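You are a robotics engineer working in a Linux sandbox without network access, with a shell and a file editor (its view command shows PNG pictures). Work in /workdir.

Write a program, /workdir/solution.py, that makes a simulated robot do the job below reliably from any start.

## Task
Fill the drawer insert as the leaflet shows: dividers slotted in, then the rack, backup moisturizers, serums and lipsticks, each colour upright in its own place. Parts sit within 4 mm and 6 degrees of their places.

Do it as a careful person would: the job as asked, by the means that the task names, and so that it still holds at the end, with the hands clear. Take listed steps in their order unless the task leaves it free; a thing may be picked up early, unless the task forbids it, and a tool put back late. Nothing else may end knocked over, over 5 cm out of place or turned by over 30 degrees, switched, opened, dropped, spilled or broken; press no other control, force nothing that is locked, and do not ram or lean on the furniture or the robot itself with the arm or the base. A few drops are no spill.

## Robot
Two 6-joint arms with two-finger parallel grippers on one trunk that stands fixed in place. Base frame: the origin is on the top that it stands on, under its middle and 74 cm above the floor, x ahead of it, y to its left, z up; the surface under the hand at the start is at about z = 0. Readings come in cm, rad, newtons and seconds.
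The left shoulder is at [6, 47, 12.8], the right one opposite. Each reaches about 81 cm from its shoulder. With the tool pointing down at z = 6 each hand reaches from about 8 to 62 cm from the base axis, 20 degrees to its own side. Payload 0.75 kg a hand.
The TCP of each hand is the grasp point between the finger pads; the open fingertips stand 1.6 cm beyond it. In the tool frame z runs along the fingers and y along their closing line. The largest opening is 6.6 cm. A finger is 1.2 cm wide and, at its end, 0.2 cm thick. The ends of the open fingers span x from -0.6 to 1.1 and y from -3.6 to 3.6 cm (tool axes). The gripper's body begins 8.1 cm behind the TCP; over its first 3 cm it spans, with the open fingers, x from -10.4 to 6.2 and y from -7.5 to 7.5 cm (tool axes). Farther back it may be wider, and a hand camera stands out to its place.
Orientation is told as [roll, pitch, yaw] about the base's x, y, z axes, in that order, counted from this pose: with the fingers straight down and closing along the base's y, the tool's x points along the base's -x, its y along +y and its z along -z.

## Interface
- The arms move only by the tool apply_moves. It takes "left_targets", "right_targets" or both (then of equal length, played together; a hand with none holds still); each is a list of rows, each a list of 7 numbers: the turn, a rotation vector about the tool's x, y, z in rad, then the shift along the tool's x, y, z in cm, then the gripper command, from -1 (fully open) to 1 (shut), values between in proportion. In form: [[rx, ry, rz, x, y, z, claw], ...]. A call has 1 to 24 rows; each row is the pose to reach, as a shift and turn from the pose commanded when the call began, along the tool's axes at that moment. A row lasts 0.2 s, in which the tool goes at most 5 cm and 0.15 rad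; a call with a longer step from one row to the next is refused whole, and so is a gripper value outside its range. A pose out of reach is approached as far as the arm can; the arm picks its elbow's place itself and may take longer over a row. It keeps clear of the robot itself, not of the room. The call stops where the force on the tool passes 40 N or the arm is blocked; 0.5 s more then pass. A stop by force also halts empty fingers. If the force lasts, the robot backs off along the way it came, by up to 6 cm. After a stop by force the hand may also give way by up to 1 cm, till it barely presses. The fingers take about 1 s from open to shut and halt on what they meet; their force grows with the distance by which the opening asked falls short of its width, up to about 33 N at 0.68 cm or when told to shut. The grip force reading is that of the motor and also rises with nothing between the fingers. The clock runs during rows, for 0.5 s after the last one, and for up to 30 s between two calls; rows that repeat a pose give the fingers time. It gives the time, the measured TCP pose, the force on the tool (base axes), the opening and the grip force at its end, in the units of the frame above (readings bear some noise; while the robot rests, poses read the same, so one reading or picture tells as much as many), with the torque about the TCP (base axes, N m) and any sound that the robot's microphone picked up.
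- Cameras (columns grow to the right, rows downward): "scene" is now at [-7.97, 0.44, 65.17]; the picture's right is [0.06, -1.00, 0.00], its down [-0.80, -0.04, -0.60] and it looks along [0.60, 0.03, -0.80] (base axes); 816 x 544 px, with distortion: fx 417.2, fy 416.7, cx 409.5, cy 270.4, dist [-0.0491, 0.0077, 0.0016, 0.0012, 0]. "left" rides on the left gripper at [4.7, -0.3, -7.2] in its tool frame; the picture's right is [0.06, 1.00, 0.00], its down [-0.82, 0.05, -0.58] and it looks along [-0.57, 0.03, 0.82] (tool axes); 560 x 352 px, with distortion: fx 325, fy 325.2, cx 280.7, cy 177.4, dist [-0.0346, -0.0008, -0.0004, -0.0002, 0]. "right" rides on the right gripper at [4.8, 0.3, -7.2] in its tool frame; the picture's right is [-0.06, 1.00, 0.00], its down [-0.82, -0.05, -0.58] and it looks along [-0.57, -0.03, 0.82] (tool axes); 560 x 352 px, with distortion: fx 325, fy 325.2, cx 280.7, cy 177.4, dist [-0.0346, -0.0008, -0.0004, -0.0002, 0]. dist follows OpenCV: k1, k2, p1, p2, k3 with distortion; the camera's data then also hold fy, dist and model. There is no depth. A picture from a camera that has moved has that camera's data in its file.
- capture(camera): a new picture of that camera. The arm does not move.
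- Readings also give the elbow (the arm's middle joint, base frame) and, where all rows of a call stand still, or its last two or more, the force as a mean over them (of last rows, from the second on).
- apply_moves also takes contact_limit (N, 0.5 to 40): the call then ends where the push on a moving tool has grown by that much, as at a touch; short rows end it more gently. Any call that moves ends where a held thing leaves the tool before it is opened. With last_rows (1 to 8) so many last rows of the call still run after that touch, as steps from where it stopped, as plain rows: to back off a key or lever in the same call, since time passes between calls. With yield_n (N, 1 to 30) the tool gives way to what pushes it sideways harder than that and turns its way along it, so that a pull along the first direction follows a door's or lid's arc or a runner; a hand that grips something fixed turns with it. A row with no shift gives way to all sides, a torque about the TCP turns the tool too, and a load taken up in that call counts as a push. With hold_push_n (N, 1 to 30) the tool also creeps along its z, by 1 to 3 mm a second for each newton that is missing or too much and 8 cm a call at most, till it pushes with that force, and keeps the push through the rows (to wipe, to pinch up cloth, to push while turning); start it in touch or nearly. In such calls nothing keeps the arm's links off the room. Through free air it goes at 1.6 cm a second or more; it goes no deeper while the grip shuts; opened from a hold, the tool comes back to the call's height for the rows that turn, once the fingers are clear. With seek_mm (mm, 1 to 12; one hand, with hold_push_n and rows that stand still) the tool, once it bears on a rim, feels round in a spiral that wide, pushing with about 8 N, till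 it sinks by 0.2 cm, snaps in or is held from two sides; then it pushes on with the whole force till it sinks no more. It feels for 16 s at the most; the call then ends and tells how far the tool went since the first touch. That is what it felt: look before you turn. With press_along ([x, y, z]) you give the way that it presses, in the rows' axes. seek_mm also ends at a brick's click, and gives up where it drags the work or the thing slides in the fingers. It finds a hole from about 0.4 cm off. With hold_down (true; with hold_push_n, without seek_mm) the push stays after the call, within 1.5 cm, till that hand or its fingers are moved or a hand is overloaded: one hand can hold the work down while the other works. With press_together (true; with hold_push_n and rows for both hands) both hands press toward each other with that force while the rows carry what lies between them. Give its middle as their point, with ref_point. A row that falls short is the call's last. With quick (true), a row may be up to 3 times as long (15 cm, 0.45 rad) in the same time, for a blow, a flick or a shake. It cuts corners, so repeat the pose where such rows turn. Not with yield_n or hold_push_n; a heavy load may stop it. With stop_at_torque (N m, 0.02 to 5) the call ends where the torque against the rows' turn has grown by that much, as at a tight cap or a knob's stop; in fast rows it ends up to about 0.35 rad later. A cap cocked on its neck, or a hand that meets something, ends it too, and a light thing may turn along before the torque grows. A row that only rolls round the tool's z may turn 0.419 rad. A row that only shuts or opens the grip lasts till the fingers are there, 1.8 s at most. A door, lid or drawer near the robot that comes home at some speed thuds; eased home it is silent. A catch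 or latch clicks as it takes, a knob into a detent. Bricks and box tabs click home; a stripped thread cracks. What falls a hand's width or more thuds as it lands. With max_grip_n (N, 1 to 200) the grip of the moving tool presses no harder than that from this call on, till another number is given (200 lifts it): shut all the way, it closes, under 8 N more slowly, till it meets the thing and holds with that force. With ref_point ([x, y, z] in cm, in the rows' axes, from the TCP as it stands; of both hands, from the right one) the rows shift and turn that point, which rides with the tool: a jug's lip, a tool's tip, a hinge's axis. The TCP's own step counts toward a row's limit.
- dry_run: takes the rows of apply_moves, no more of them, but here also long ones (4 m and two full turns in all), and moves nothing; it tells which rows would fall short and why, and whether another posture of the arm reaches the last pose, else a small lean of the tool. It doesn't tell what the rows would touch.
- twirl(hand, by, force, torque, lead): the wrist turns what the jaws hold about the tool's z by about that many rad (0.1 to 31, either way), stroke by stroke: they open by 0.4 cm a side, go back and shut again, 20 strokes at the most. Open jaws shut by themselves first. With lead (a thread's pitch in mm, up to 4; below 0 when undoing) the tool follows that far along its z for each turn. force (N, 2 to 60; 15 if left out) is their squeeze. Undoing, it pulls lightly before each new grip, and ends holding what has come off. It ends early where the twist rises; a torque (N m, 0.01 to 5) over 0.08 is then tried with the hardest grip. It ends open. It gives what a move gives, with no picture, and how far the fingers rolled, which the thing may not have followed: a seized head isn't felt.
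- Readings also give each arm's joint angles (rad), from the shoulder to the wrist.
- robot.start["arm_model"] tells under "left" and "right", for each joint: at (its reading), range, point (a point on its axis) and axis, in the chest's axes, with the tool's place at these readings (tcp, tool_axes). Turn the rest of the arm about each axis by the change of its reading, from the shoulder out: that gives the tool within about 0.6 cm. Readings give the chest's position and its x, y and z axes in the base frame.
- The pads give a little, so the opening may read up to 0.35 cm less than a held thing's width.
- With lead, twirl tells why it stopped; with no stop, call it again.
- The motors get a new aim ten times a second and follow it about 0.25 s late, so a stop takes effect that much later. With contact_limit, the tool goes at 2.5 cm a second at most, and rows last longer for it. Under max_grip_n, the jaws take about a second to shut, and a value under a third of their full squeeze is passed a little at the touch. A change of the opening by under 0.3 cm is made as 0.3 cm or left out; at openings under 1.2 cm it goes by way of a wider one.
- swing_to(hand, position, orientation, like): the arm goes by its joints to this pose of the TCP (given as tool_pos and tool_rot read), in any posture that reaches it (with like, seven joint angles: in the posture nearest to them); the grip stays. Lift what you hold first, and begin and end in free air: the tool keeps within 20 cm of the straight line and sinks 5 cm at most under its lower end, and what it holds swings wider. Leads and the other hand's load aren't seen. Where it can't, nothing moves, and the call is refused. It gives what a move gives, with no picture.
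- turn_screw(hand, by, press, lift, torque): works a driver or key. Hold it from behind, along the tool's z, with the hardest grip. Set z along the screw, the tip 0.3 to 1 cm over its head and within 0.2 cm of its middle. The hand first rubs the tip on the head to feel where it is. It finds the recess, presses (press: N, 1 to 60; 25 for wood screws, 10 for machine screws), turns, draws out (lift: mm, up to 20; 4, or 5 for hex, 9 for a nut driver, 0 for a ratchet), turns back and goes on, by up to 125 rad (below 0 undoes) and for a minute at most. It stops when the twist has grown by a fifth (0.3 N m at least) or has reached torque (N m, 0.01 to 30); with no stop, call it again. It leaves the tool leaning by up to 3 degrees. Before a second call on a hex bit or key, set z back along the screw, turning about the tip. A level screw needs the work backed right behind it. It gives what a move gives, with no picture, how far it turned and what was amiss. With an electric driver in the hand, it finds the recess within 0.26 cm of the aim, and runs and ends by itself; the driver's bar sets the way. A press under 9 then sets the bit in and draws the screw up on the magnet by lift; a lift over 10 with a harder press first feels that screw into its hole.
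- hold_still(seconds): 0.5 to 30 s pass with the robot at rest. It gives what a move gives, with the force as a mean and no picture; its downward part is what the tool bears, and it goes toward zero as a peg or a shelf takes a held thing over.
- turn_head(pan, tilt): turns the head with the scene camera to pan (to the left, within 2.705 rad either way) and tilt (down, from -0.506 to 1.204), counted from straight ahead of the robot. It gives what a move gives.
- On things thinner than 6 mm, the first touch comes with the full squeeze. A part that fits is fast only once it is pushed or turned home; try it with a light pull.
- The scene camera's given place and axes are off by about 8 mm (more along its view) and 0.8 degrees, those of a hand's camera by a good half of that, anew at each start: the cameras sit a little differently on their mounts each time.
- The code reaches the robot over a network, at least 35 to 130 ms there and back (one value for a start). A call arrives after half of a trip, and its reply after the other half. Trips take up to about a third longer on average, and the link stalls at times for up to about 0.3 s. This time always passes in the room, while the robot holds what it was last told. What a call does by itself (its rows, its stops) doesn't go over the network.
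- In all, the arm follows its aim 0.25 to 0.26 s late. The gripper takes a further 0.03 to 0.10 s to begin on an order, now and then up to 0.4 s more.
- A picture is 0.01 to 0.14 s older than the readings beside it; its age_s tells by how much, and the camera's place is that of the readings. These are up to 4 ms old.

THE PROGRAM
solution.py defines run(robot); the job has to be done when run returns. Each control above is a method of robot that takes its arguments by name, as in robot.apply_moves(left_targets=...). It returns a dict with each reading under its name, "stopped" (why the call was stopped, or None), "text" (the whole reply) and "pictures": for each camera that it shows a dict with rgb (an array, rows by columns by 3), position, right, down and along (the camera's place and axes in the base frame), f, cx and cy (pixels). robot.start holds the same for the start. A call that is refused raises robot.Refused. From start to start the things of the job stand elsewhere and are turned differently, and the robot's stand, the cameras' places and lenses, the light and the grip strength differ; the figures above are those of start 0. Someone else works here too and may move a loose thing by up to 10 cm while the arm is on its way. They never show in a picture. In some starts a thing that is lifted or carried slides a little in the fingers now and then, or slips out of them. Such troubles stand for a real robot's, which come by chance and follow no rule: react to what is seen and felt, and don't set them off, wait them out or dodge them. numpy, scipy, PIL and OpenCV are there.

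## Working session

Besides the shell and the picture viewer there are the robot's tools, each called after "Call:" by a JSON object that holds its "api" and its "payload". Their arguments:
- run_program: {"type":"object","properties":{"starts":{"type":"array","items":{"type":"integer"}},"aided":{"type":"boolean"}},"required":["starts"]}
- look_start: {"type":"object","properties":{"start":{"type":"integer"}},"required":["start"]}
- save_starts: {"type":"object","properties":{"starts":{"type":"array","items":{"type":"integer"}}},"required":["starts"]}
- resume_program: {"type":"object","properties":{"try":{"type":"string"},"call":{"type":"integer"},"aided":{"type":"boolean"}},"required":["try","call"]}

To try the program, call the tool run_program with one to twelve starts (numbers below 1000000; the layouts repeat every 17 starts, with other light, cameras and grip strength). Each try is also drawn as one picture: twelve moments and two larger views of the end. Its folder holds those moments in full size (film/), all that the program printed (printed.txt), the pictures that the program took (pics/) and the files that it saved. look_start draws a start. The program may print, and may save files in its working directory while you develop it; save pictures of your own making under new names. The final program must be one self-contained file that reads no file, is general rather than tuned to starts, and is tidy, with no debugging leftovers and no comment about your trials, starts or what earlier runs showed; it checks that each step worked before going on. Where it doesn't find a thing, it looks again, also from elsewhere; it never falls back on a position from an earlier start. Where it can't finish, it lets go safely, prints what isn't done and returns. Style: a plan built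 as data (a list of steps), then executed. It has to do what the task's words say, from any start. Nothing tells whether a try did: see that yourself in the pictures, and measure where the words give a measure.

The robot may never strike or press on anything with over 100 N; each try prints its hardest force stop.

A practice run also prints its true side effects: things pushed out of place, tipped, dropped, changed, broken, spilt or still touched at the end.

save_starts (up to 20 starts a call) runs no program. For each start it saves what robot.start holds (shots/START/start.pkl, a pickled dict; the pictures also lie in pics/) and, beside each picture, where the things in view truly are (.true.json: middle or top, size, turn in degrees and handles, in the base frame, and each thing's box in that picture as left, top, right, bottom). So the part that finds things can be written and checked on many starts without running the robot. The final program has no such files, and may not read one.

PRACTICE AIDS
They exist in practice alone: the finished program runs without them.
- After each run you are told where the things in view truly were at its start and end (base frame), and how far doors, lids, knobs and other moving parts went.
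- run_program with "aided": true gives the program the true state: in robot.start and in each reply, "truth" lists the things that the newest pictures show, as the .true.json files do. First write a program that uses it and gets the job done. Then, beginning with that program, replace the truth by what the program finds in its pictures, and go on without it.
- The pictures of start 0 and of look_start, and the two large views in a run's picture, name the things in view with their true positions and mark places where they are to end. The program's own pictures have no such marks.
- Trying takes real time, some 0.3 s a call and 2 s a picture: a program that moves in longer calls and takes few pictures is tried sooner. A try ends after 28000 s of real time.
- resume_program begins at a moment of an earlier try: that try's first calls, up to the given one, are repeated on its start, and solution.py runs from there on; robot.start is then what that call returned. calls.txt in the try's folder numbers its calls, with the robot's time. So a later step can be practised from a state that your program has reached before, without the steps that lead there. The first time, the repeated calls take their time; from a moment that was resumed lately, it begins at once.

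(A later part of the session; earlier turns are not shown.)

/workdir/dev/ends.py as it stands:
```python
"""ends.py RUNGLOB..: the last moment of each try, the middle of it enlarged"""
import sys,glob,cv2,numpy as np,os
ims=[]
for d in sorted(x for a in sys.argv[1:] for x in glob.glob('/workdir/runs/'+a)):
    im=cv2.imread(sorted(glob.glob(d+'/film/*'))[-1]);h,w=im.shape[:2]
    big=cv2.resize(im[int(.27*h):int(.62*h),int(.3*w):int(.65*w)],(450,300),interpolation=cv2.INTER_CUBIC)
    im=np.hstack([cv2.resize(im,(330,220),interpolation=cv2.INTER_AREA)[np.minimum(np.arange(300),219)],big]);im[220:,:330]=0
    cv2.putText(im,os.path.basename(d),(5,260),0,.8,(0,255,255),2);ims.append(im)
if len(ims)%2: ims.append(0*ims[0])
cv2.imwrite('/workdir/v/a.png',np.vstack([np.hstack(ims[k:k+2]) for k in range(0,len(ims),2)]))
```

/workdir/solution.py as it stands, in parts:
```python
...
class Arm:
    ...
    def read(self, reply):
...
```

Call:
{"api": "run_program", "payload": {"starts": [407,408,409,410,411,423]}}

```text
start 407: the program ran to its end; ended at 1886 s after 1203 calls; force stops 0; side effects: none; picture: runs/038_start407/film.png
truly, at the start (base frame, cm): drawer insert middle [39.7, 5.4, 2.8], turned -90.0 degrees; long divider middle [25.2, 5.4, 2.3], turned -90.0 degrees; long divider middle [21.8, 5.4, 2.3], turned -90.0 degrees; short divider middle [43.6, -14.1, 2.3], turned 0.0 degrees; short divider middle [43.6, -17.6, 2.3], turned 0.0 degrees; short divider middle [43.6, -21.1, 2.3], turned 0.0 degrees; backup moisturizer middle [36.0, 34.1, 3.3], turned 73.0 degrees; backup moisturizer middle [40.4, 46.5, 3.3], turned -173.0 degrees; backup moisturizer middle [46.5, 30.0, 3.3], turned 87.0 degrees; backup moisturizer middle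 [45.4, 37.1, 3.3], turned 83.0 degrees; face serum middle [19.9, 42.4, 5.4], turned 103.0 degrees; face serum middle [25.9, 26.0, 5.4], turned 0.0 degrees; face serum middle [21.0, 55.3, 1.8], turned 180.0 degrees; face serum middle [13.4, 29.0, 1.8], turned -92.0 degrees; lipstick rack middle [32.5, -38.1, 3.0], turned 3.0 degrees; lipstick middle [13.5, 0.2, 3.7], turned 119.0 degrees
truly, at the end (base frame, cm): drawer insert middle [40.4, 4.7, 2.8], turned -90.0 degrees; long divider middle [37.2, 4.8, 3.2], turned -90.0 degrees; long divider middle [43.2, 4.8, 3.2], turned -90.0 degrees; short divider middle [43.1, 11.8, 3.2], turned 0.0 degrees; short divider middle [43.1, -2.3, 3.2], turned 0.0 degrees; short divider middle [43.1, 4.8, 3.2], turned 0.0 degrees; backup moisturizer middle [46.6, 15.4, 4.2], turned 56.0 degrees; backup moisturizer middle [46.7, 8.2, 4.2], turned 133.0 degrees; backup moisturizer middle [46.6, 1.1, 4.2], turned 54.0 degrees; backup moisturizer middle [46.7, -5.8, 4.2], turned 78.0 degrees; face serum middle [40.3, 15.5, 6.3], turned 123.0 degrees; face serum middle [40.3, 8.2, 6.3], turned 41.0 degrees; face serum middle [40.2, 1.2, 6.3], turned 13.0 degrees; face serum middle [40.3, -5.9, 6.3], turned 128.0 degrees; lipstick rack middle [33.6, 4.7, 3.9], turned 90.0 degrees; lipstick middle [33.6, 15.2, 6.9], turned 164.0 degrees
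black serum: the left arm was stopped: stopped in row 5 (left hand): the held thing left the tool; the commanded pose is now the measured one
The insert is filled.

start 408: the program ran to its end; ended at 1717 s after 1062 calls; force stops 0; side effects: none; picture: runs/038_start408/film.png
truly, at the start (base frame, cm): drawer insert middle [39.7, 5.4, 2.8], turned -90.0 degrees; long divider middle [25.2, 5.4, 2.3], turned -90.0 degrees; long divider middle [21.8, 5.4, 2.3], turned -90.0 degrees; short divider middle [43.6, -14.1, 2.3], turned 0.0 degrees; short divider middle [43.6, -17.6, 2.3], turned 0.0 degrees; short divider middle [43.6, -21.1, 2.3], turned 0.0 degrees; backup moisturizer middle [35.3, 29.7, 3.3], turned -59.0 degrees; backup moisturizer middle [35.9, 39.2, 3.3], turned -147.0 degrees; backup moisturizer middle [42.0, 47.9, 3.3], turned -84.0 degrees; backup moisturizer middle [24.0, 45.5, 3.3], turned 75.0 degrees; face serum middle [11.9, 31.0, 1.8], turned 88.0 degrees; face serum middle [29.5, 25.4, 5.4], turned -83.0 degrees; face serum middle [34.6, 48.8, 5.4], turned -82.0 degrees; face serum middle [21.3, 38.8, 5.4], turned -89.0 degrees; lipstick rack middle [34.4, -38.0, 3.0], turned 30.0 degrees; lipstick middle [12.9, -0.7, 3.7], turned 45.0 degrees
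truly, at the end (base frame, cm): drawer insert middle [40.0, 5.3, 2.8], turned -90.0 degrees; long divider middle [36.8, 5.4, 3.2], turned -90.0 degrees; long divider middle [42.8, 5.3, 3.2], turned -90.0 degrees; short divider middle [42.7, 12.5, 3.2], turned -1.0 degrees; short divider middle [42.7, 5.3, 3.2], turned 0.0 degrees; short divider middle [42.7, -1.8, 3.2], turned 0.0 degrees; backup moisturizer middle [46.1, 16.0, 4.2], turned -87.0 degrees; backup moisturizer middle [46.2, 8.9, 4.2], turned 171.0 degrees; backup moisturizer middle [46.2, 1.8, 4.2], turned -133.0 degrees; backup moisturizer middle [46.2, -5.3, 4.2], turned -62.0 degrees; face serum middle [39.7, 15.8, 6.3], turned -101.0 degrees; face serum middle [39.7, 8.9, 6.3], turned -41.0 degrees; face serum middle [39.8, 1.8, 6.3], turned -122.0 degrees; face serum middle [39.8, -5.4, 6.3], turned 57.0 degrees; lipstick rack middle [33.3, 5.4, 3.9], turned 90.0 degrees; lipstick middle [33.3, 15.9, 6.9], turned 112.0 degrees
The insert is filled.

start 409: the program ran to its end; ended at 1688 s after 964 calls; force stops 0; side effects: none; picture: runs/038_start409/film.png
truly, at the start (base frame, cm): drawer insert middle [39.7, 5.4, 2.8], turned -90.0 degrees; long divider middle [25.2, 5.4, 2.3], turned -90.0 degrees; long divider middle [21.8, 5.4, 2.3], turned -90.0 degrees; short divider middle [43.6, -14.1, 2.3], turned 0.0 degrees; short divider middle [43.6, -17.6, 2.3], turned 0.0 degrees; short divider middle [43.6, -21.1, 2.3], turned 0.0 degrees; backup moisturizer middle [37.9, 27.6, 3.3], turned -117.0 degrees; backup moisturizer middle [36.6, 46.6, 3.3], turned 123.0 degrees; backup moisturizer middle [37.7, 36.8, 3.3], turned -81.0 degrees; backup moisturizer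 middle [47.1, 27.4, 3.3], turned -63.0 degrees; face serum middle [24.1, 34.6, 5.4], turned -1.0 degrees; face serum middle [29.5, 25.4, 5.4], turned -83.0 degrees; face serum middle [46.4, 47.0, 5.4], turned -145.0 degrees; face serum middle [11.0, 23.6, 4.5], turned 17.0 degrees; lipstick rack middle [36.9, -34.4, 3.0], turned 0.0 degrees; lipstick middle [15.2, 9.5, 3.7], turned 80.0 degrees
truly, at the end (base frame, cm): drawer insert middle [40.2, 4.9, 2.8], turned -90.0 degrees; long divider middle [37.0, 5.0, 3.2], turned -90.0 degrees; long divider middle [43.0, 4.9, 3.2], turned -90.0 degrees; short divider middle [42.9, 12.0, 3.2], turned 0.0 degrees; short divider middle [42.9, -2.2, 3.2], turned 0.0 degrees; short divider middle [42.9, 4.9, 3.2], turned -1.0 degrees; backup moisturizer middle [46.3, 15.7, 4.2], turned -137.0 degrees; backup moisturizer middle [46.5, 8.4, 4.2], turned 42.0 degrees; backup moisturizer middle [46.4, 1.3, 4.2], turned -110.0 degrees; backup moisturizer middle [46.4, -5.7, 4.2], turned -104.0 degrees; face serum middle [40.1, 15.5, 6.3], turned 30.0 degrees; face serum middle [40.0, 8.4, 6.3], turned -36.0 degrees; face serum middle [40.1, 1.4, 6.3], turned 109.0 degrees; face serum middle [40.1, -5.7, 6.3], turned -19.0 degrees; lipstick rack middle [33.5, 5.1, 3.9], turned 90.0 degrees; lipstick middle [33.4, 15.5, 6.9], turned 131.0 degrees
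green jar: not in sight where it was: black lipstick
The insert is filled.

start 410: the program ran to its end; ended at 1767 s after 1085 calls; force stops 0; side effects: none; picture: runs/038_start410/film.png
truly, at the start (base frame, cm): drawer insert middle [39.0, 5.3, 2.8], turned -90.0 degrees; long divider middle [24.5, 5.2, 2.3], turned -90.0 degrees; long divider middle [21.1, 5.2, 2.3], turned -90.0 degrees; short divider middle [43.0, -14.2, 2.3], turned 0.0 degrees; short divider middle [43.0, -17.7, 2.3], turned 0.0 degrees; short divider middle [43.0, -21.2, 2.3], turned 0.0 degrees; backup moisturizer middle [22.7, 48.5, 3.3], turned 41.0 degrees; backup moisturizer middle [44.4, 48.2, 3.3], turned 39.0 degrees; backup moisturizer middle [40.7, 37.6, 3.3], turned 136.0 degrees; backup moisturizer middle [46.3, 27.3, 3.3], turned -63.0 degrees; face serum middle [29.5, 40.4, 5.4], turned -72.0 degrees; face serum middle [36.2, 26.0, 5.4], turned 116.0 degrees; face serum middle [35.0, 48.3, 5.4], turned -111.0 degrees; face serum middle [19.5, 39.4, 5.4], turned 33.0 degrees; lipstick rack middle [36.4, -34.6, 3.0], turned 0.0 degrees; lipstick middle [24.4, -26.3, 4.6], turned -51.0 degrees
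truly, at the end (base frame, cm): drawer insert middle [39.3, 5.0, 2.8], turned -90.0 degrees; long divider middle [42.1, 5.1, 3.2], turned -90.0 degrees; long divider middle [36.1, 5.1, 3.2], turned -90.0 degrees; short divider middle [41.9, 12.2, 3.2], turned 0.0 degrees; short divider middle [42.0, 5.1, 3.2], turned 0.0 degrees; short divider middle [42.0, -2.0, 3.2], turned 0.0 degrees; backup moisturizer middle [45.5, 15.8, 4.2], turned 24.0 degrees; backup moisturizer middle [45.5, 8.7, 4.2], turned -49.0 degrees; backup moisturizer middle [45.6, 1.6, 4.2], turned 154.0 degrees; backup moisturizer middle [45.6, -5.5, 4.2], turned -100.0 degrees; face serum middle [39.1, 15.7, 6.3], turned -47.0 degrees; face serum middle [39.1, 8.6, 6.3], turned 151.0 degrees; face serum middle [39.1, 1.5, 6.3], turned 149.0 degrees; face serum middle [39.2, -5.7, 6.3], turned -112.0 degrees; lipstick rack middle [32.3, 4.9, 3.9], turned 91.0 degrees; lipstick middle [32.2, 15.3, 6.9], turned -55.0 degrees
pink jar: the left arm was stopped: stopped in row 9 (left hand): the held thing left the tool; the commanded pose is now the measured one
The insert is filled.

start 411: the program ran to its end; ended at 1717 s after 1009 calls; force stops 0; side effects: none; picture: runs/038_start411/film.png
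truly, at the start (base frame, cm): drawer insert middle [39.7, 5.4, 2.8], turned -90.0 degrees; long divider middle [25.2, 5.4, 2.3], turned -90.0 degrees; long divider middle [21.8, 5.4, 2.3], turned -90.0 degrees; short divider middle [43.6, -14.1, 2.3], turned 0.0 degrees; short divider middle [43.6, -17.6, 2.3], turned 0.0 degrees; short divider middle [43.6, -21.1, 2.3], turned 0.0 degrees; backup moisturizer middle [23.6, 47.8, 3.3], turned 9.0 degrees; backup moisturizer middle [37.7, 30.5, 3.3], turned 9.0 degrees; backup moisturizer middle [42.1, 47.6, 3.3], turned -87.0 degrees; backup moisturizer middle [41.1, 38.0, 3.3], turned -92.0 degrees; face serum middle [13.5, 26.3, 1.8], turned -91.0 degrees; face serum middle [44.3, 25.8, 5.4], turned 167.0 degrees; face serum middle [31.6, 44.8, 5.4], turned -118.0 degrees; face serum middle [15.7, 18.8, 4.5], turned 167.0 degrees; lipstick rack middle [28.6, -36.0, 3.0], turned -6.0 degrees; lipstick middle [25.5, -21.5, 4.6], turned -10.0 degrees
truly, at the end (base frame, cm): drawer insert middle [39.9, 5.2, 2.8], turned -90.0 degrees; long divider middle [42.7, 5.2, 3.2], turned -90.0 degrees; long divider middle [36.7, 5.3, 3.2], turned -90.0 degrees; short divider middle [42.6, 12.3, 3.2], turned 0.0 degrees; short divider middle [42.6, 5.2, 3.2], turned 0.0 degrees; short divider middle [42.6, -1.8, 3.2], turned 0.0 degrees; backup moisturizer middle [46.3, 15.9, 4.2], turned 14.0 degrees; backup moisturizer middle [46.3, 8.7, 4.2], turned 0.0 degrees; backup moisturizer middle [46.3, 1.6, 4.2], turned -145.0 degrees; backup moisturizer middle [46.2, -5.5, 4.2], turned -101.0 degrees; face serum middle [39.7, 15.8, 6.3], turned 26.0 degrees; face serum middle [39.8, 8.7, 6.3], turned -147.0 degrees; face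 serum middle [39.9, 1.6, 6.3], turned -150.0 degrees; face serum middle [39.9, -5.5, 6.3], turned -173.0 degrees; lipstick rack middle [32.9, 5.4, 3.9], turned 90.0 degrees; lipstick middle [32.9, 15.8, 6.9], turned 33.0 degrees
teal serum: the left arm was stopped: stopped in row 5 (left hand): the held thing left the tool; the commanded pose is now the measured one
The insert is filled.

start 423: the program ran to its end; ended at 1754 s after 1182 calls; force stops 0; side effects: none; picture: runs/038_start423/film.png
truly, at the start (base frame, cm): drawer insert middle [38.0, 3.1, 2.8], turned -91.0 degrees; long divider middle [25.2, 0.4, 2.3], turned -90.0 degrees; long divider middle [21.8, 0.4, 2.3], turned -90.0 degrees; short divider middle [43.6, -19.1, 2.3], turned 0.0 degrees; short divider middle [43.6, -22.6, 2.3], turned 0.0 degrees; short divider middle [43.6, -26.1, 2.3], turned 0.0 degrees; backup moisturizer middle [37.9, 22.6, 3.3], turned -117.0 degrees; backup moisturizer middle [45.8, 28.2, 3.3], turned 130.0 degrees; backup moisturizer middle [37.7, 31.8, 3.3], turned -81.0 degrees; backup moisturizer middle [29.3, 43.2, 3.3], turned -119.0 degrees; face serum middle [10.8, 14.1, 4.5], turned -72.0 degrees; face serum middle [29.5, 20.4, 5.4], turned -83.0 degrees; face serum middle [44.0, 39.9, 5.4], turned -27.0 degrees; face serum middle [12.4, 33.9, 1.8], turned 84.0 degrees; lipstick rack middle [21.4, -33.0, 3.0], turned -176.0 degrees; lipstick middle [14.8, -11.4, 0.9], turned 99.0 degrees
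truly, at the end (base frame, cm): drawer insert middle [39.7, 2.7, 2.8], turned -92.0 degrees; long divider middle [36.5, 2.9, 3.2], turned -92.0 degrees; long divider middle [42.5, 2.7, 3.2], turned -92.0 degrees; short divider middle [42.7, 9.7, 3.2], turned -2.0 degrees; short divider middle [42.5, 2.7, 3.2], turned -2.0 degrees; short divider middle [42.2, -4.4, 3.2], turned -2.0 degrees; backup moisturizer middle [46.4, 13.0, 4.2], turned -131.0 degrees; backup moisturizer middle [46.2, 6.1, 4.2], turned 126.0 degrees; backup moisturizer middle [45.8, -1.0, 4.2], turned -100.0 degrees; backup moisturizer middle [45.7, -8.0, 4.2], turned 139.0 degrees; face serum middle [40.2, 13.4, 6.3], turned -9.0 degrees; face serum middle [39.9, 6.3, 6.3], turned -35.0 degrees; face serum middle [39.3, -0.8, 6.3], turned -58.0 degrees; face serum middle [39.4, -7.8, 6.3], turned -14.0 degrees; lipstick rack middle [33.0, 3.0, 3.9], turned -92.0 degrees; lipstick middle [33.5, 13.4, 6.9], turned -126.0 degrees
long divider: there is no room to grasp the long divider 1 so
long divider: not in sight where it was: green jar
The insert is filled.
```

```bash
cd /workdir; export OMP_NUM_THREADS=1; cmp solution.py bak/final_024.py && echo same; ls -d runs/038_* runs/039_* 2>/dev/null; python3 dev/ends.py "038_*"
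```

```text
same
runs/038_start407
runs/038_start408
runs/038_start409
runs/038_start410
runs/038_start411
runs/038_start423
```

View /workdir/v/a.png

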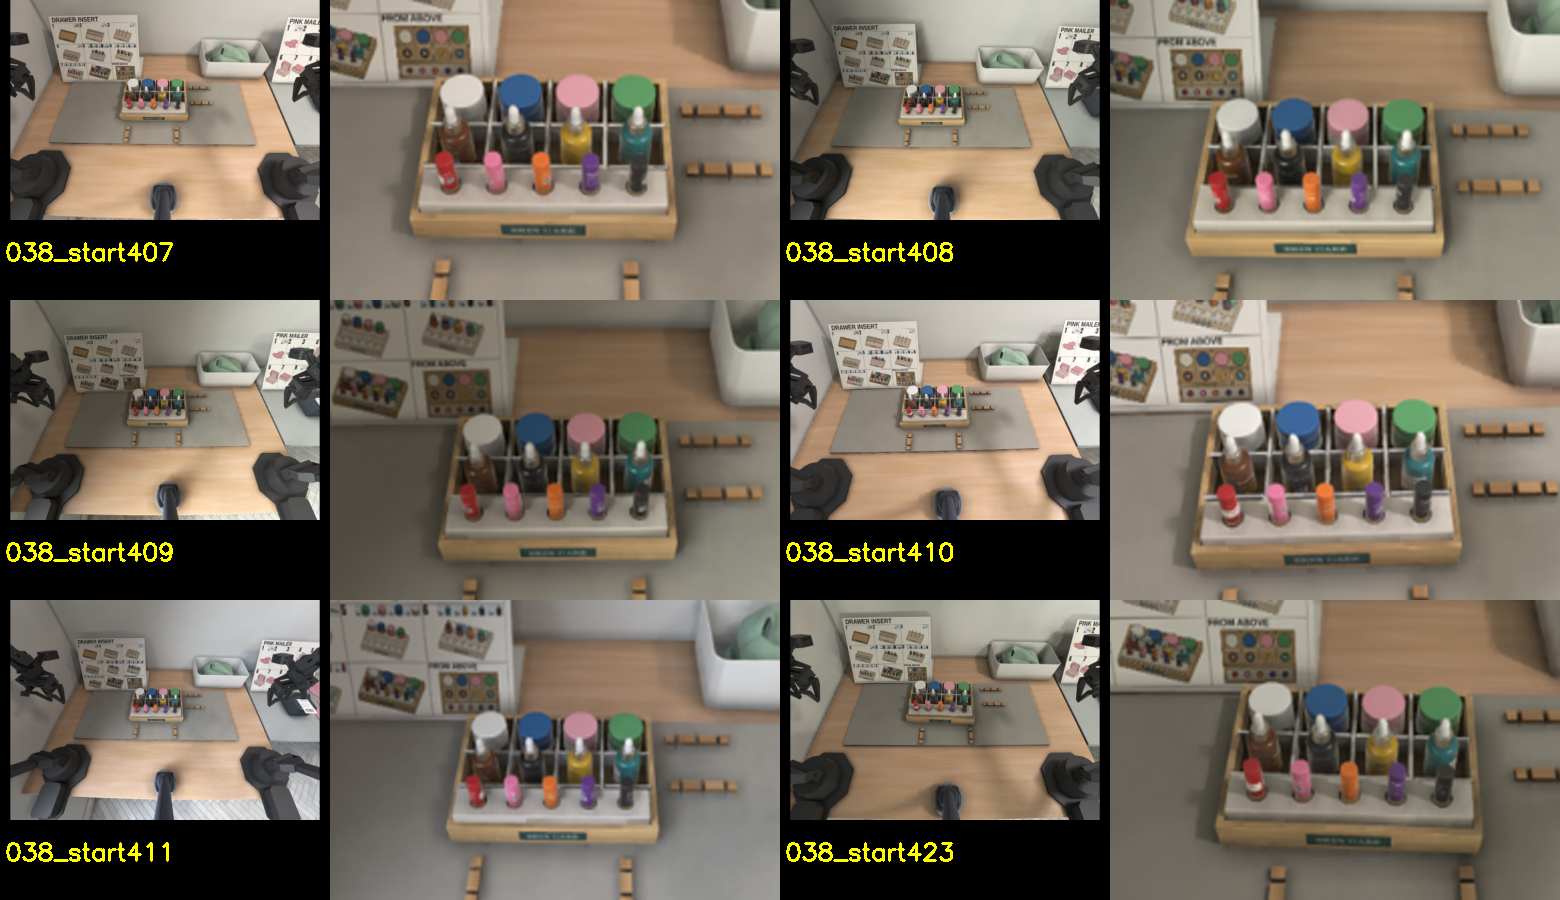

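Call:
{"api": "run_program", "payload": {"starts": [412,413,414,415,416,417]}}

```text
start 412: the program ran to its end; ended at 1609 s after 968 calls; force stops 0; side effects: none; picture: runs/039_start412/film.png
truly, at the start (base frame, cm): drawer insert middle [39.7, 0.4, 2.8], turned -90.0 degrees; long divider middle [25.2, 0.4, 2.3], turned -90.0 degrees; long divider middle [21.8, 0.4, 2.3], turned -90.0 degrees; short divider middle [43.6, -19.1, 2.3], turned 0.0 degrees; short divider middle [43.6, -22.6, 2.3], turned 0.0 degrees; short divider middle [43.6, -26.1, 2.3], turned 0.0 degrees; backup moisturizer middle [37.9, 22.6, 3.3], turned -117.0 degrees; backup moisturizer middle [28.6, 43.3, 3.3], turned -29.0 degrees; backup moisturizer middle [42.2, 43.6, 3.3], turned -145.0 degrees; backup moisturizer middle [47.1, 22.4, 3.3], turned -63.0 degrees; face serum middle [24.2, 36.2, 5.4], turned -77.0 degrees; face serum middle [29.3, 20.3, 5.4], turned 96.0 degrees; face serum middle [36.4, 31.9, 5.4], turned -48.0 degrees; face serum middle [23.2, 22.2, 5.4], turned 101.0 degrees; lipstick rack middle [36.9, -39.4, 3.0], turned 0.0 degrees; lipstick middle [16.8, -14.5, 3.7], turned -81.0 degrees
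truly, at the end (base frame, cm): drawer insert middle [39.8, 0.4, 2.8], turned -90.0 degrees; long divider middle [42.6, 0.4, 3.2], turned -90.0 degrees; long divider middle [36.6, 0.4, 3.2], turned -90.0 degrees; short divider middle [42.6, 7.5, 3.2], turned -1.0 degrees; short divider middle [42.5, 0.5, 3.2], turned 0.0 degrees; short divider middle [42.5, -6.6, 3.2], turned 0.0 degrees; backup moisturizer middle [46.0, 11.2, 4.2], turned -133.0 degrees; backup moisturizer middle [46.1, 3.9, 4.2], turned -106.0 degrees; backup moisturizer middle [46.0, -3.1, 4.2], turned 135.0 degrees; backup moisturizer middle [46.1, -10.2, 4.2], turned -118.0 degrees; face serum middle [39.7, 11.2, 6.3], turned -36.0 degrees; face serum middle [39.8, 4.0, 6.3], turned 123.0 degrees; face serum middle [39.7, -3.1, 6.3], turned -50.0 degrees; face serum middle [39.9, -10.2, 6.3], turned 54.0 degrees; lipstick rack middle [32.8, 0.3, 3.9], turned 90.0 degrees; lipstick middle [32.7, 10.7, 6.9], turned -41.0 degrees
long divider: not in sight where it was: blue jar
green jar: not in sight where it was: black lipstick
The insert is filled.

start 413: the program ran to its end; ended at 1694 s after 1144 calls; force stops 0; side effects: none; picture: runs/039_start413/film.png
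truly, at the start (base frame, cm): drawer insert middle [39.7, 5.4, 2.8], turned -90.0 degrees; long divider middle [25.2, 5.4, 2.3], turned -90.0 degrees; long divider middle [21.8, 5.4, 2.3], turned -90.0 degrees; short divider middle [43.6, -14.1, 2.3], turned 0.0 degrees; short divider middle [43.6, -17.6, 2.3], turned 0.0 degrees; short divider middle [43.6, -21.1, 2.3], turned 0.0 degrees; backup moisturizer middle [28.7, 48.5, 3.3], turned 164.0 degrees; backup moisturizer middle [40.5, 37.5, 3.3], turned 23.0 degrees; backup moisturizer middle [20.5, 43.8, 3.3], turned 163.0 degrees; backup moisturizer middle [47.1, 27.4, 3.3], turned -63.0 degrees; face serum middle [28.9, 39.2, 5.4], turned -69.0 degrees; face serum middle [29.5, 25.4, 5.4], turned -83.0 degrees; face serum middle [39.0, 45.4, 5.4], turned 99.0 degrees; face serum middle [20.4, 29.7, 5.4], turned -85.0 degrees; lipstick rack middle [36.9, -34.4, 3.0], turned 0.0 degrees; lipstick middle [24.9, -26.5, 4.6], turned -141.0 degrees
truly, at the end (base frame, cm): drawer insert middle [39.8, 5.3, 2.8], turned -90.0 degrees; long divider middle [36.6, 5.4, 3.2], turned -90.0 degrees; long divider middle [42.6, 5.4, 3.2], turned -90.0 degrees; short divider middle [42.6, 12.5, 3.2], turned -1.0 degrees; short divider middle [42.6, 5.3, 3.2], turned 0.0 degrees; short divider middle [42.5, -1.7, 3.2], turned 0.0 degrees; backup moisturizer middle [46.1, 16.0, 4.2], turned 87.0 degrees; backup moisturizer middle [46.0, 9.0, 4.2], turned 7.0 degrees; backup moisturizer middle [46.2, 1.8, 4.2], turned -33.0 degrees; backup moisturizer middle [46.1, -5.3, 4.2], turned -95.0 degrees; face serum middle [39.6, 15.9, 6.3], turned -55.0 degrees; face serum middle [39.5, 8.9, 6.3], turned -50.0 degrees; face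 serum middle [39.8, 1.8, 6.3], turned 52.0 degrees; face serum middle [39.7, -5.3, 6.3], turned -38.0 degrees; lipstick rack middle [32.9, 5.5, 3.9], turned 90.0 degrees; lipstick middle [33.0, 15.9, 6.9], turned -143.0 degrees
The insert is filled.

start 414: the program ran to its end; ended at 2002 s after 1047 calls; force stops 0; side effects: none; picture: runs/039_start414/film.png
truly, at the start (base frame, cm): drawer insert middle [39.7, 5.4, 2.8], turned -90.0 degrees; long divider middle [25.2, 5.4, 2.3], turned -90.0 degrees; long divider middle [21.8, 5.4, 2.3], turned -90.0 degrees; short divider middle [43.6, -14.1, 2.3], turned 0.0 degrees; short divider middle [43.6, -17.6, 2.3], turned 0.0 degrees; short divider middle [43.6, -21.1, 2.3], turned 0.0 degrees; backup moisturizer middle [37.9, 27.6, 3.3], turned -117.0 degrees; backup moisturizer middle [45.1, 43.7, 3.3], turned -16.0 degrees; backup moisturizer middle [33.1, 39.6, 3.3], turned 112.0 degrees; backup moisturizer middle [45.1, 32.0, 3.3], turned 110.0 degrees; face serum middle [12.3, 27.1, 1.8], turned 87.0 degrees; face serum middle [29.5, 25.4, 5.4], turned -83.0 degrees; face serum middle [38.4, 48.4, 5.4], turned -79.0 degrees; face serum middle [25.0, 37.2, 5.4], turned 148.0 degrees; lipstick rack middle [36.9, -34.4, 3.0], turned 0.0 degrees; lipstick middle [19.7, -11.7, 4.6], turned 93.0 degrees
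truly, at the end (base frame, cm): drawer insert middle [40.0, 5.4, 2.8], turned -90.0 degrees; long divider middle [36.8, 5.5, 3.2], turned -90.0 degrees; long divider middle [42.8, 5.5, 3.2], turned -90.0 degrees; short divider middle [42.7, 12.5, 3.2], turned 0.0 degrees; short divider middle [42.8, -1.6, 3.2], turned 0.0 degrees; short divider middle [42.7, 5.4, 3.2], turned 0.0 degrees; backup moisturizer middle [46.2, 16.1, 4.2], turned -125.0 degrees; backup moisturizer middle [46.3, 9.0, 4.2], turned -102.0 degrees; backup moisturizer middle [46.3, 1.8, 4.2], turned 82.0 degrees; backup moisturizer middle [46.2, -5.1, 4.2], turned 78.0 degrees; face serum middle [39.8, 16.1, 6.3], turned -124.0 degrees; face serum middle [39.8, 8.9, 6.3], turned -58.0 degrees; face serum middle [39.9, 2.0, 6.3], turned -130.0 degrees; face serum middle [39.8, -5.2, 6.3], turned 130.0 degrees; lipstick rack middle [33.0, 5.5, 3.9], turned -90.0 degrees; lipstick middle [32.9, 15.9, 6.9], turned 114.0 degrees
short divider: not in sight where it was: blue jar
rack: not in sight where it was: blue jar
The insert is filled.

start 415: the program ran to its end; ended at 1709 s after 1235 calls; force stops 0; side effects: none; picture: runs/039_start415/film.png
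truly, at the start (base frame, cm): drawer insert middle [39.7, 5.4, 2.8], turned -90.0 degrees; long divider middle [25.2, 5.4, 2.3], turned -90.0 degrees; long divider middle [21.8, 5.4, 2.3], turned -90.0 degrees; short divider middle [43.6, -14.1, 2.3], turned 0.0 degrees; short divider middle [43.6, -17.6, 2.3], turned 0.0 degrees; short divider middle [43.6, -21.1, 2.3], turned 0.0 degrees; backup moisturizer middle [37.9, 27.6, 3.3], turned -117.0 degrees; backup moisturizer middle [46.9, 36.6, 3.3], turned -99.0 degrees; backup moisturizer middle [26.1, 45.8, 3.3], turned 115.0 degrees; backup moisturizer middle [44.7, 45.9, 3.3], turned -10.0 degrees; face serum middle [13.6, 35.8, 1.8], turned 91.0 degrees; face serum middle [29.5, 25.4, 5.4], turned -83.0 degrees; face serum middle [36.3, 45.1, 5.4], turned -27.0 degrees; face serum middle [13.1, 24.4, 1.8], turned -86.0 degrees; lipstick rack middle [34.4, -37.8, 3.0], turned 175.0 degrees; lipstick middle [16.3, -2.0, 3.7], turned -176.0 degrees
truly, at the end (base frame, cm): drawer insert middle [39.9, 5.4, 2.8], turned -90.0 degrees; long divider middle [36.7, 5.5, 3.2], turned -90.0 degrees; long divider middle [42.7, 5.4, 3.2], turned -90.0 degrees; short divider middle [42.6, 12.6, 3.2], turned -1.0 degrees; short divider middle [42.6, 5.4, 3.2], turned -1.0 degrees; short divider middle [42.6, -1.6, 3.2], turned -1.0 degrees; backup moisturizer middle [46.0, 16.1, 4.2], turned -133.0 degrees; backup moisturizer middle [46.1, 8.9, 4.2], turned -105.0 degrees; backup moisturizer middle [46.2, 1.9, 4.2], turned 151.0 degrees; backup moisturizer middle [46.0, -5.2, 4.2], turned -33.0 degrees; face serum middle [39.8, 16.0, 6.3], turned 10.0 degrees; face serum middle [39.8, 9.0, 6.3], turned -51.0 degrees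; face serum middle [39.7, 1.8, 6.3], turned -69.0 degrees; face serum middle [39.6, -5.2, 6.3], turned 101.0 degrees; lipstick rack middle [33.2, 5.6, 3.9], turned -90.0 degrees; lipstick middle [33.2, 16.1, 6.9], turned -146.0 degrees
The insert is filled.

start 416: the program ran to its end; ended at 1722 s after 971 calls; force stops 0; side effects: none; picture: runs/039_start416/film.png
truly, at the start (base frame, cm): drawer insert middle [39.7, 5.4, 2.8], turned -90.0 degrees; long divider middle [25.2, 5.4, 2.3], turned -90.0 degrees; long divider middle [21.8, 5.4, 2.3], turned -90.0 degrees; short divider middle [43.6, -14.1, 2.3], turned 0.0 degrees; short divider middle [43.6, -17.6, 2.3], turned 0.0 degrees; short divider middle [43.6, -21.1, 2.3], turned 0.0 degrees; backup moisturizer middle [44.3, 29.8, 3.3], turned -60.0 degrees; backup moisturizer middle [46.9, 36.6, 3.3], turned -99.0 degrees; backup moisturizer middle [37.7, 36.8, 3.3], turned -81.0 degrees; backup moisturizer middle [41.2, 47.1, 3.3], turned -36.0 degrees; face serum middle [27.9, 37.3, 5.4], turned 77.0 degrees; face serum middle [35.1, 26.3, 5.4], turned 85.0 degrees; face serum middle [25.1, 48.4, 5.4], turned -1.0 degrees; face serum middle [12.6, 16.4, 4.5], turned -87.0 degrees; lipstick rack middle [31.4, -40.6, 2.8], turned -163.0 degrees; lipstick middle [14.8, 5.7, 1.0], turned 92.0 degrees
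truly, at the end (base frame, cm): drawer insert middle [39.9, 5.4, 2.8], turned -90.0 degrees; long divider middle [36.7, 5.5, 3.2], turned -90.0 degrees; long divider middle [42.7, 5.4, 3.2], turned -90.0 degrees; short divider middle [42.6, 12.5, 3.2], turned 0.0 degrees; short divider middle [42.6, 5.4, 3.2], turned 0.0 degrees; short divider middle [42.6, -1.7, 3.2], turned 0.0 degrees; backup moisturizer middle [46.1, 16.1, 4.2], turned -47.0 degrees; backup moisturizer middle [46.2, 8.9, 4.2], turned -73.0 degrees; backup moisturizer middle [46.2, 1.8, 4.2], turned -107.0 degrees; backup moisturizer middle [46.2, -5.3, 4.2], turned -124.0 degrees; face serum middle [39.8, 16.1, 6.3], turned 103.0 degrees; face serum middle [39.7, 8.8, 6.3], turned 127.0 degrees; face serum middle [39.7, 1.9, 6.3], turned -45.0 degrees; face serum middle [39.9, -5.4, 6.3], turned -52.0 degrees; lipstick rack middle [32.9, 5.4, 3.9], turned -90.0 degrees; lipstick middle [32.8, 15.9, 6.9], turned 18.0 degrees
The insert is filled.

start 417: the program ran to its end; ended at 1836 s after 1046 calls; force stops 0; side effects: none; picture: runs/039_start417/film.png
truly, at the start (base frame, cm): drawer insert middle [39.7, 5.4, 2.8], turned -90.0 degrees; long divider middle [25.2, 5.4, 2.3], turned -90.0 degrees; long divider middle [21.8, 5.4, 2.3], turned -90.0 degrees; short divider middle [43.6, -14.1, 2.3], turned 0.0 degrees; short divider middle [43.6, -17.6, 2.3], turned 0.0 degrees; short divider middle [43.6, -21.1, 2.3], turned 0.0 degrees; backup moisturizer middle [37.9, 27.6, 3.3], turned -117.0 degrees; backup moisturizer middle [44.9, 40.1, 3.3], turned 79.0 degrees; backup moisturizer middle [45.3, 49.3, 3.3], turned -112.0 degrees; backup moisturizer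 middle [47.1, 27.4, 3.3], turned -63.0 degrees; face serum middle [21.5, 26.8, 5.4], turned 91.0 degrees; face serum middle [29.1, 26.6, 5.4], turned -102.0 degrees; face serum middle [37.2, 46.6, 5.4], turned -115.0 degrees; face serum middle [26.9, 43.7, 5.4], turned -11.0 degrees; lipstick rack middle [35.9, -38.0, 3.0], turned -166.0 degrees; lipstick middle [15.7, -7.6, 3.7], turned -6.0 degrees
truly, at the end (base frame, cm): drawer insert middle [39.8, 5.4, 2.8], turned -90.0 degrees; long divider middle [42.6, 5.4, 3.2], turned -90.0 degrees; long divider middle [36.6, 5.5, 3.2], turned -90.0 degrees; short divider middle [42.5, 12.6, 3.2], turned -1.0 degrees; short divider middle [42.5, -1.6, 3.2], turned 0.0 degrees; short divider middle [42.5, 5.5, 3.2], turned -1.0 degrees; backup moisturizer middle [46.0, 16.0, 4.2], turned -141.0 degrees; backup moisturizer middle [46.0, 9.0, 4.2], turned 72.0 degrees; backup moisturizer middle [46.1, 1.9, 4.2], turned 146.0 degrees; backup moisturizer middle [45.9, -5.2, 4.2], turned -97.0 degrees; face serum middle [39.6, 16.0, 6.3], turned 160.0 degrees; face serum middle [39.6, 8.9, 6.3], turned -73.0 degrees; face serum middle [39.6, 1.8, 6.3], turned 154.0 degrees; face serum middle [39.7, -5.5, 6.3], turned -36.0 degrees; lipstick rack middle [32.9, 5.4, 3.9], turned -91.0 degrees; lipstick middle [33.1, 15.8, 6.9], turned 14.0 degrees
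white jar: the left arm was stopped: stopped in row 6 (left hand): the held thing left the tool; the commanded pose is now the measured one
The insert is filled.
```

```bash
cd /workdir; export OMP_NUM_THREADS=1; cmp solution.py bak/final_024.py && cmp solution.py runs/039_start417/solution.py && cmp solution.py runs/038_start407/solution.py && echo "same file in both runs"; python3 dev/ends.py "039_*"
cat > /tmp/m.py <<'E'
import numpy as np
# true end positions from the replies: insert (x,y,turn); 2 long; 3 short; 4 jars; 4 serums; rack; red lipstick
D={
407:"40.4 4.7 -90;37.2 4.8;43.2 4.8;43.1 11.8;43.1 -2.3;43.1 4.8;46.6 15.4;46.7 8.2;46.6 1.1;46.7 -5.8;40.3 15.5;40.3 8.2;40.2 1.2;40.3 -5.9;33.6 4.7;33.6 15.2",
408:"40.0 5.3 -90;36.8 5.4;42.8 5.3;42.7 12.5;42.7 5.3;42.7 -1.8;46.1 16.0;46.2 8.9;46.2 1.8;46.2 -5.3;39.7 15.8;39.7 8.9;39.8 1.8;39.8 -5.4;33.3 5.4;33.3 15.9",
409:"40.2 4.9 -90;37.0 5.0;43.0 4.9;42.9 12.0;42.9 -2.2;42.9 4.9;46.3 15.7;46.5 8.4;46.4 1.3;46.4 -5.7;40.1 15.5;40.0 8.4;40.1 1.4;40.1 -5.7;33.5 5.1;33.4 15.5",
410:"39.3 5.0 -90;42.1 5.1;36.1 5.1;41.9 12.2;42.0 5.1;42.0 -2.0;45.5 15.8;45.5 8.7;45.6 1.6;45.6 -5.5;39.1 15.7;39.1 8.6;39.1 1.5;39.2 -5.7;32.3 4.9;32.2 15.3",
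411:"39.9 5.2 -90;42.7 5.2;36.7 5.3;42.6 12.3;42.6 5.2;42.6 -1.8;46.3 15.9;46.3 8.7;46.3 1.6;46.2 -5.5;39.7 15.8;39.8 8.7;39.9 1.6;39.9 -5.5;32.9 5.4;32.9 15.8",
423:"39.7 2.7 -92;36.5 2.9;42.5 2.7;42.7 9.7;42.5 2.7;42.2 -4.4;46.4 13.0;46.2 6.1;45.8 -1.0;45.7 -8.0;40.2 13.4;39.9 6.3;39.3 -0.8;39.4 -7.8;33.0 3.0;33.5 13.4",
412:"39.8 0.4 -90;42.6 0.4;36.6 0.4;42.6 7.5;42.5 0.5;42.5 -6.6;46.0 11.2;46.1 3.9;46.0 -3.1;46.1 -10.2;39.7 11.2;39.8 4.0;39.7 -3.1;39.9 -10.2;32.8 0.3;32.7 10.7",
413:"39.8 5.3 -90;36.6 5.4;42.6 5.4;42.6 12.5;42.6 5.3;42.5 -1.7;46.1 16.0;46.0 9.0;46.2 1.8;46.1 -5.3;39.6 15.9;39.5 8.9;39.8 1.8;39.7 -5.3;32.9 5.5;33.0 15.9",
414:"40.0 5.4 -90;36.8 5.5;42.8 5.5;42.7 12.5;42.8 -1.6;42.7 5.4;46.2 16.1;46.3 9.0;46.3 1.8;46.2 -5.1;39.8 16.1;39.8 8.9;39.9 2.0;39.8 -5.2;33.0 5.5;32.9 15.9",
415:"39.9 5.4 -90;36.7 5.5;42.7 5.4;42.6 12.6;42.6 5.4;42.6 -1.6;46.0 16.1;46.1 8.9;46.2 1.9;46.0 -5.2;39.8 16.0;39.8 9.0;39.7 1.8;39.6 -5.2;33.2 5.6;33.2 16.1",
416:"39.9 5.4 -90;36.7 5.5;42.7 5.4;42.6 12.5;42.6 5.4;42.6 -1.7;46.1 16.1;46.2 8.9;46.2 1.8;46.2 -5.3;39.8 16.1;39.7 8.8;39.7 1.9;39.9 -5.4;32.9 5.4;32.8 15.9",
417:"39.8 5.4 -90;42.6 5.4;36.6 5.5;42.5 12.6;42.5 -1.6;42.5 5.5;46.0 16.0;46.0 9.0;46.1 1.9;45.9 -5.2;39.6 16.0;39.6 8.9;39.6 1.8;39.7 -5.5;32.9 5.4;33.1 15.8"}
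C=(10.65,3.55,-3.55,-10.65)
for s,t in D.items():
    r=[np.array(x.split(),float) for x in t.split(';')];a=np.radians(r[0][2]+90);R=np.array([[np.cos(a),-np.sin(a)],[np.sin(a),np.cos(a)]])
    P=(np.array(r[1:])-r[0][:2])@R
    near=lambda p,S:min(np.hypot(*(p-np.array(q))) for q in S)
    e=[near(p,[(2.81,0),(-3.18,0)]) for p in P[:2]]+[near(p,[(2.74,y) for y in(7.1,0,-7.1)]) for p in P[2:5]]
    e+=[near(p,[(6.25,y)]) for p,y in zip(P[5:9],C)]+[near(p,[(-.16,y)]) for p,y in zip(P[9:13],C)]+[near(P[13],[(-6.85,0)]),near(P[14]-P[13],[(0,10.4)])]
    print(s,'worst mm: dividers %.1f jars %.1f serums %.1f rack %.1f red lipstick in rack %.1f, in insert %.1f'%(*(10*max(e[i:j]) for i,j in((0,5),(5,9),(9,13),(13,14),(14,15))),10*near(P[14],[(-6.85,10.4)])))
E
python3 /tmp/m.py; grep -n -i "DBG\|note(\|report(\|checkpoint\|truth\|pickle\|np.load\|imread\|imwrite\|trial\|start [0-9]\|layout" solution.py
```

```text
same file in both runs
407 worst mm: dividers 1.1 jars 1.6 serums 1.6 rack 0.5 red lipstick in rack 1.0, in insert 1.1
408 worst mm: dividers 1.1 jars 1.6 serums 2.1 rack 1.8 red lipstick in rack 1.0, in insert 2.5
409 worst mm: dividers 1.0 jars 2.1 serums 0.8 rack 2.5 red lipstick in rack 1.0, in insert 2.1
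410 worst mm: dividers 1.7 jars 1.6 serums 0.8 rack 1.8 red lipstick in rack 1.0, in insert 2.7
411 worst mm: dividers 1.1 jars 1.6 serums 1.7 rack 2.5 red lipstick in rack 0.0, in insert 2.5
423 worst mm: dividers 1.1 jars 2.0 serums 2.9 rack 1.6 red lipstick in rack 1.4, in insert 2.9
412 worst mm: dividers 1.1 jars 1.6 serums 2.6 rack 1.8 red lipstick in rack 1.0, in insert 2.7
413 worst mm: dividers 1.2 jars 1.6 serums 1.7 rack 2.1 red lipstick in rack 1.0, in insert 2.1
414 worst mm: dividers 1.2 jars 1.6 serums 1.6 rack 1.8 red lipstick in rack 1.0, in insert 2.7
415 worst mm: dividers 1.1 jars 1.6 serums 1.5 rack 2.5 red lipstick in rack 1.0, in insert 3.4
416 worst mm: dividers 1.0 jars 0.7 serums 2.2 rack 1.5 red lipstick in rack 1.4, in insert 2.7
417 worst mm: dividers 1.1 jars 1.6 serums 2.6 rack 0.5 red lipstick in rack 2.0, in insert 1.5
```

View /workdir/v/a.png

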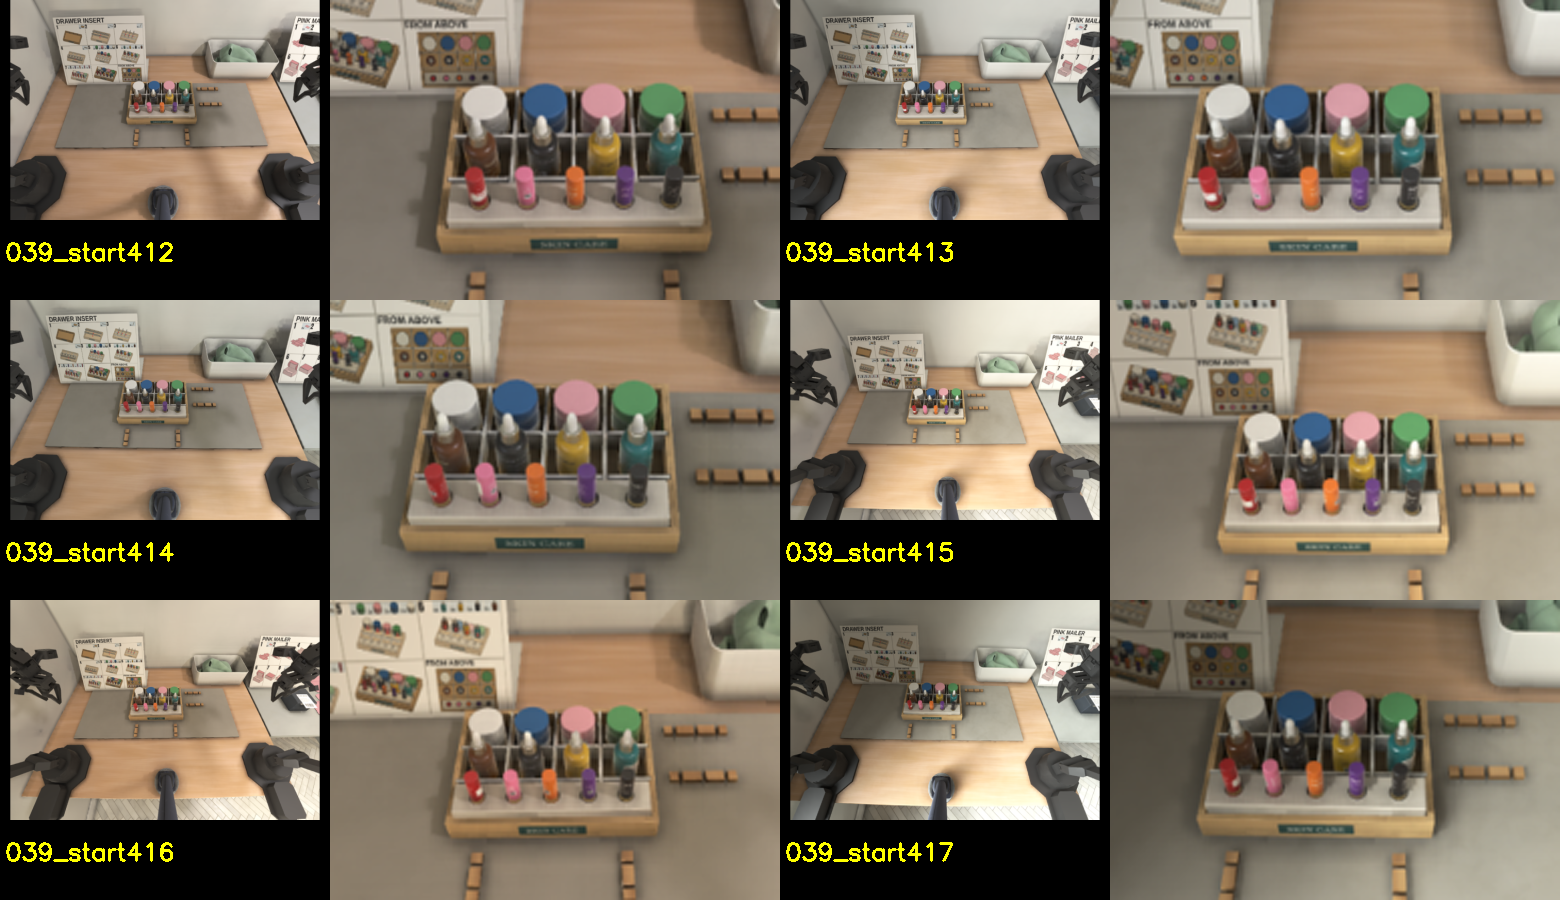

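```bash
cd /workdir && cmp solution.py bak/final_024.py && echo "same as final_024"; wc -l solution.py; python3 -c "import ast;ast.parse(open('solution.py').read());print('parses')"; grep -nE "open\(|pickle|truth|np\.load|imread|imwrite|\.save\(" solution.py | head; ls -dt */ | head
```

```text
same as final_024
2835 solution.py
parses
1483:        pairs, before, results = list(product(views, things)), self.beliefs.save(), []
1487:            results.append((fit.support()[0], fit, self.beliefs.save()))
1502:        before, results = self.beliefs.save(), []
1509:            results.append((merit, support, self.beliefs.save()))
1560:        before, self.mat.found = self.beliefs.save(), True
1594:        before, results, taken = self.beliefs.save(), [], cKDTree(self.skins([thing]))
1611:            results.append(Match(sound, merit - (propped + thing.fallen) * (0.04 * abs(merit) + 6), support, thing.T, self.beliefs.save()))
1931:    before, insert, results = world.beliefs.save(), world.insert, []
1936:        results.append((np.sum(world.support(views, insert) - LEAST_SUPPORT), world.beliefs.save()))
1970:    blank = world.beliefs.save()
runs/
bak/
dev/
src/
v/
shots/
old/
pics/
start0/
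```

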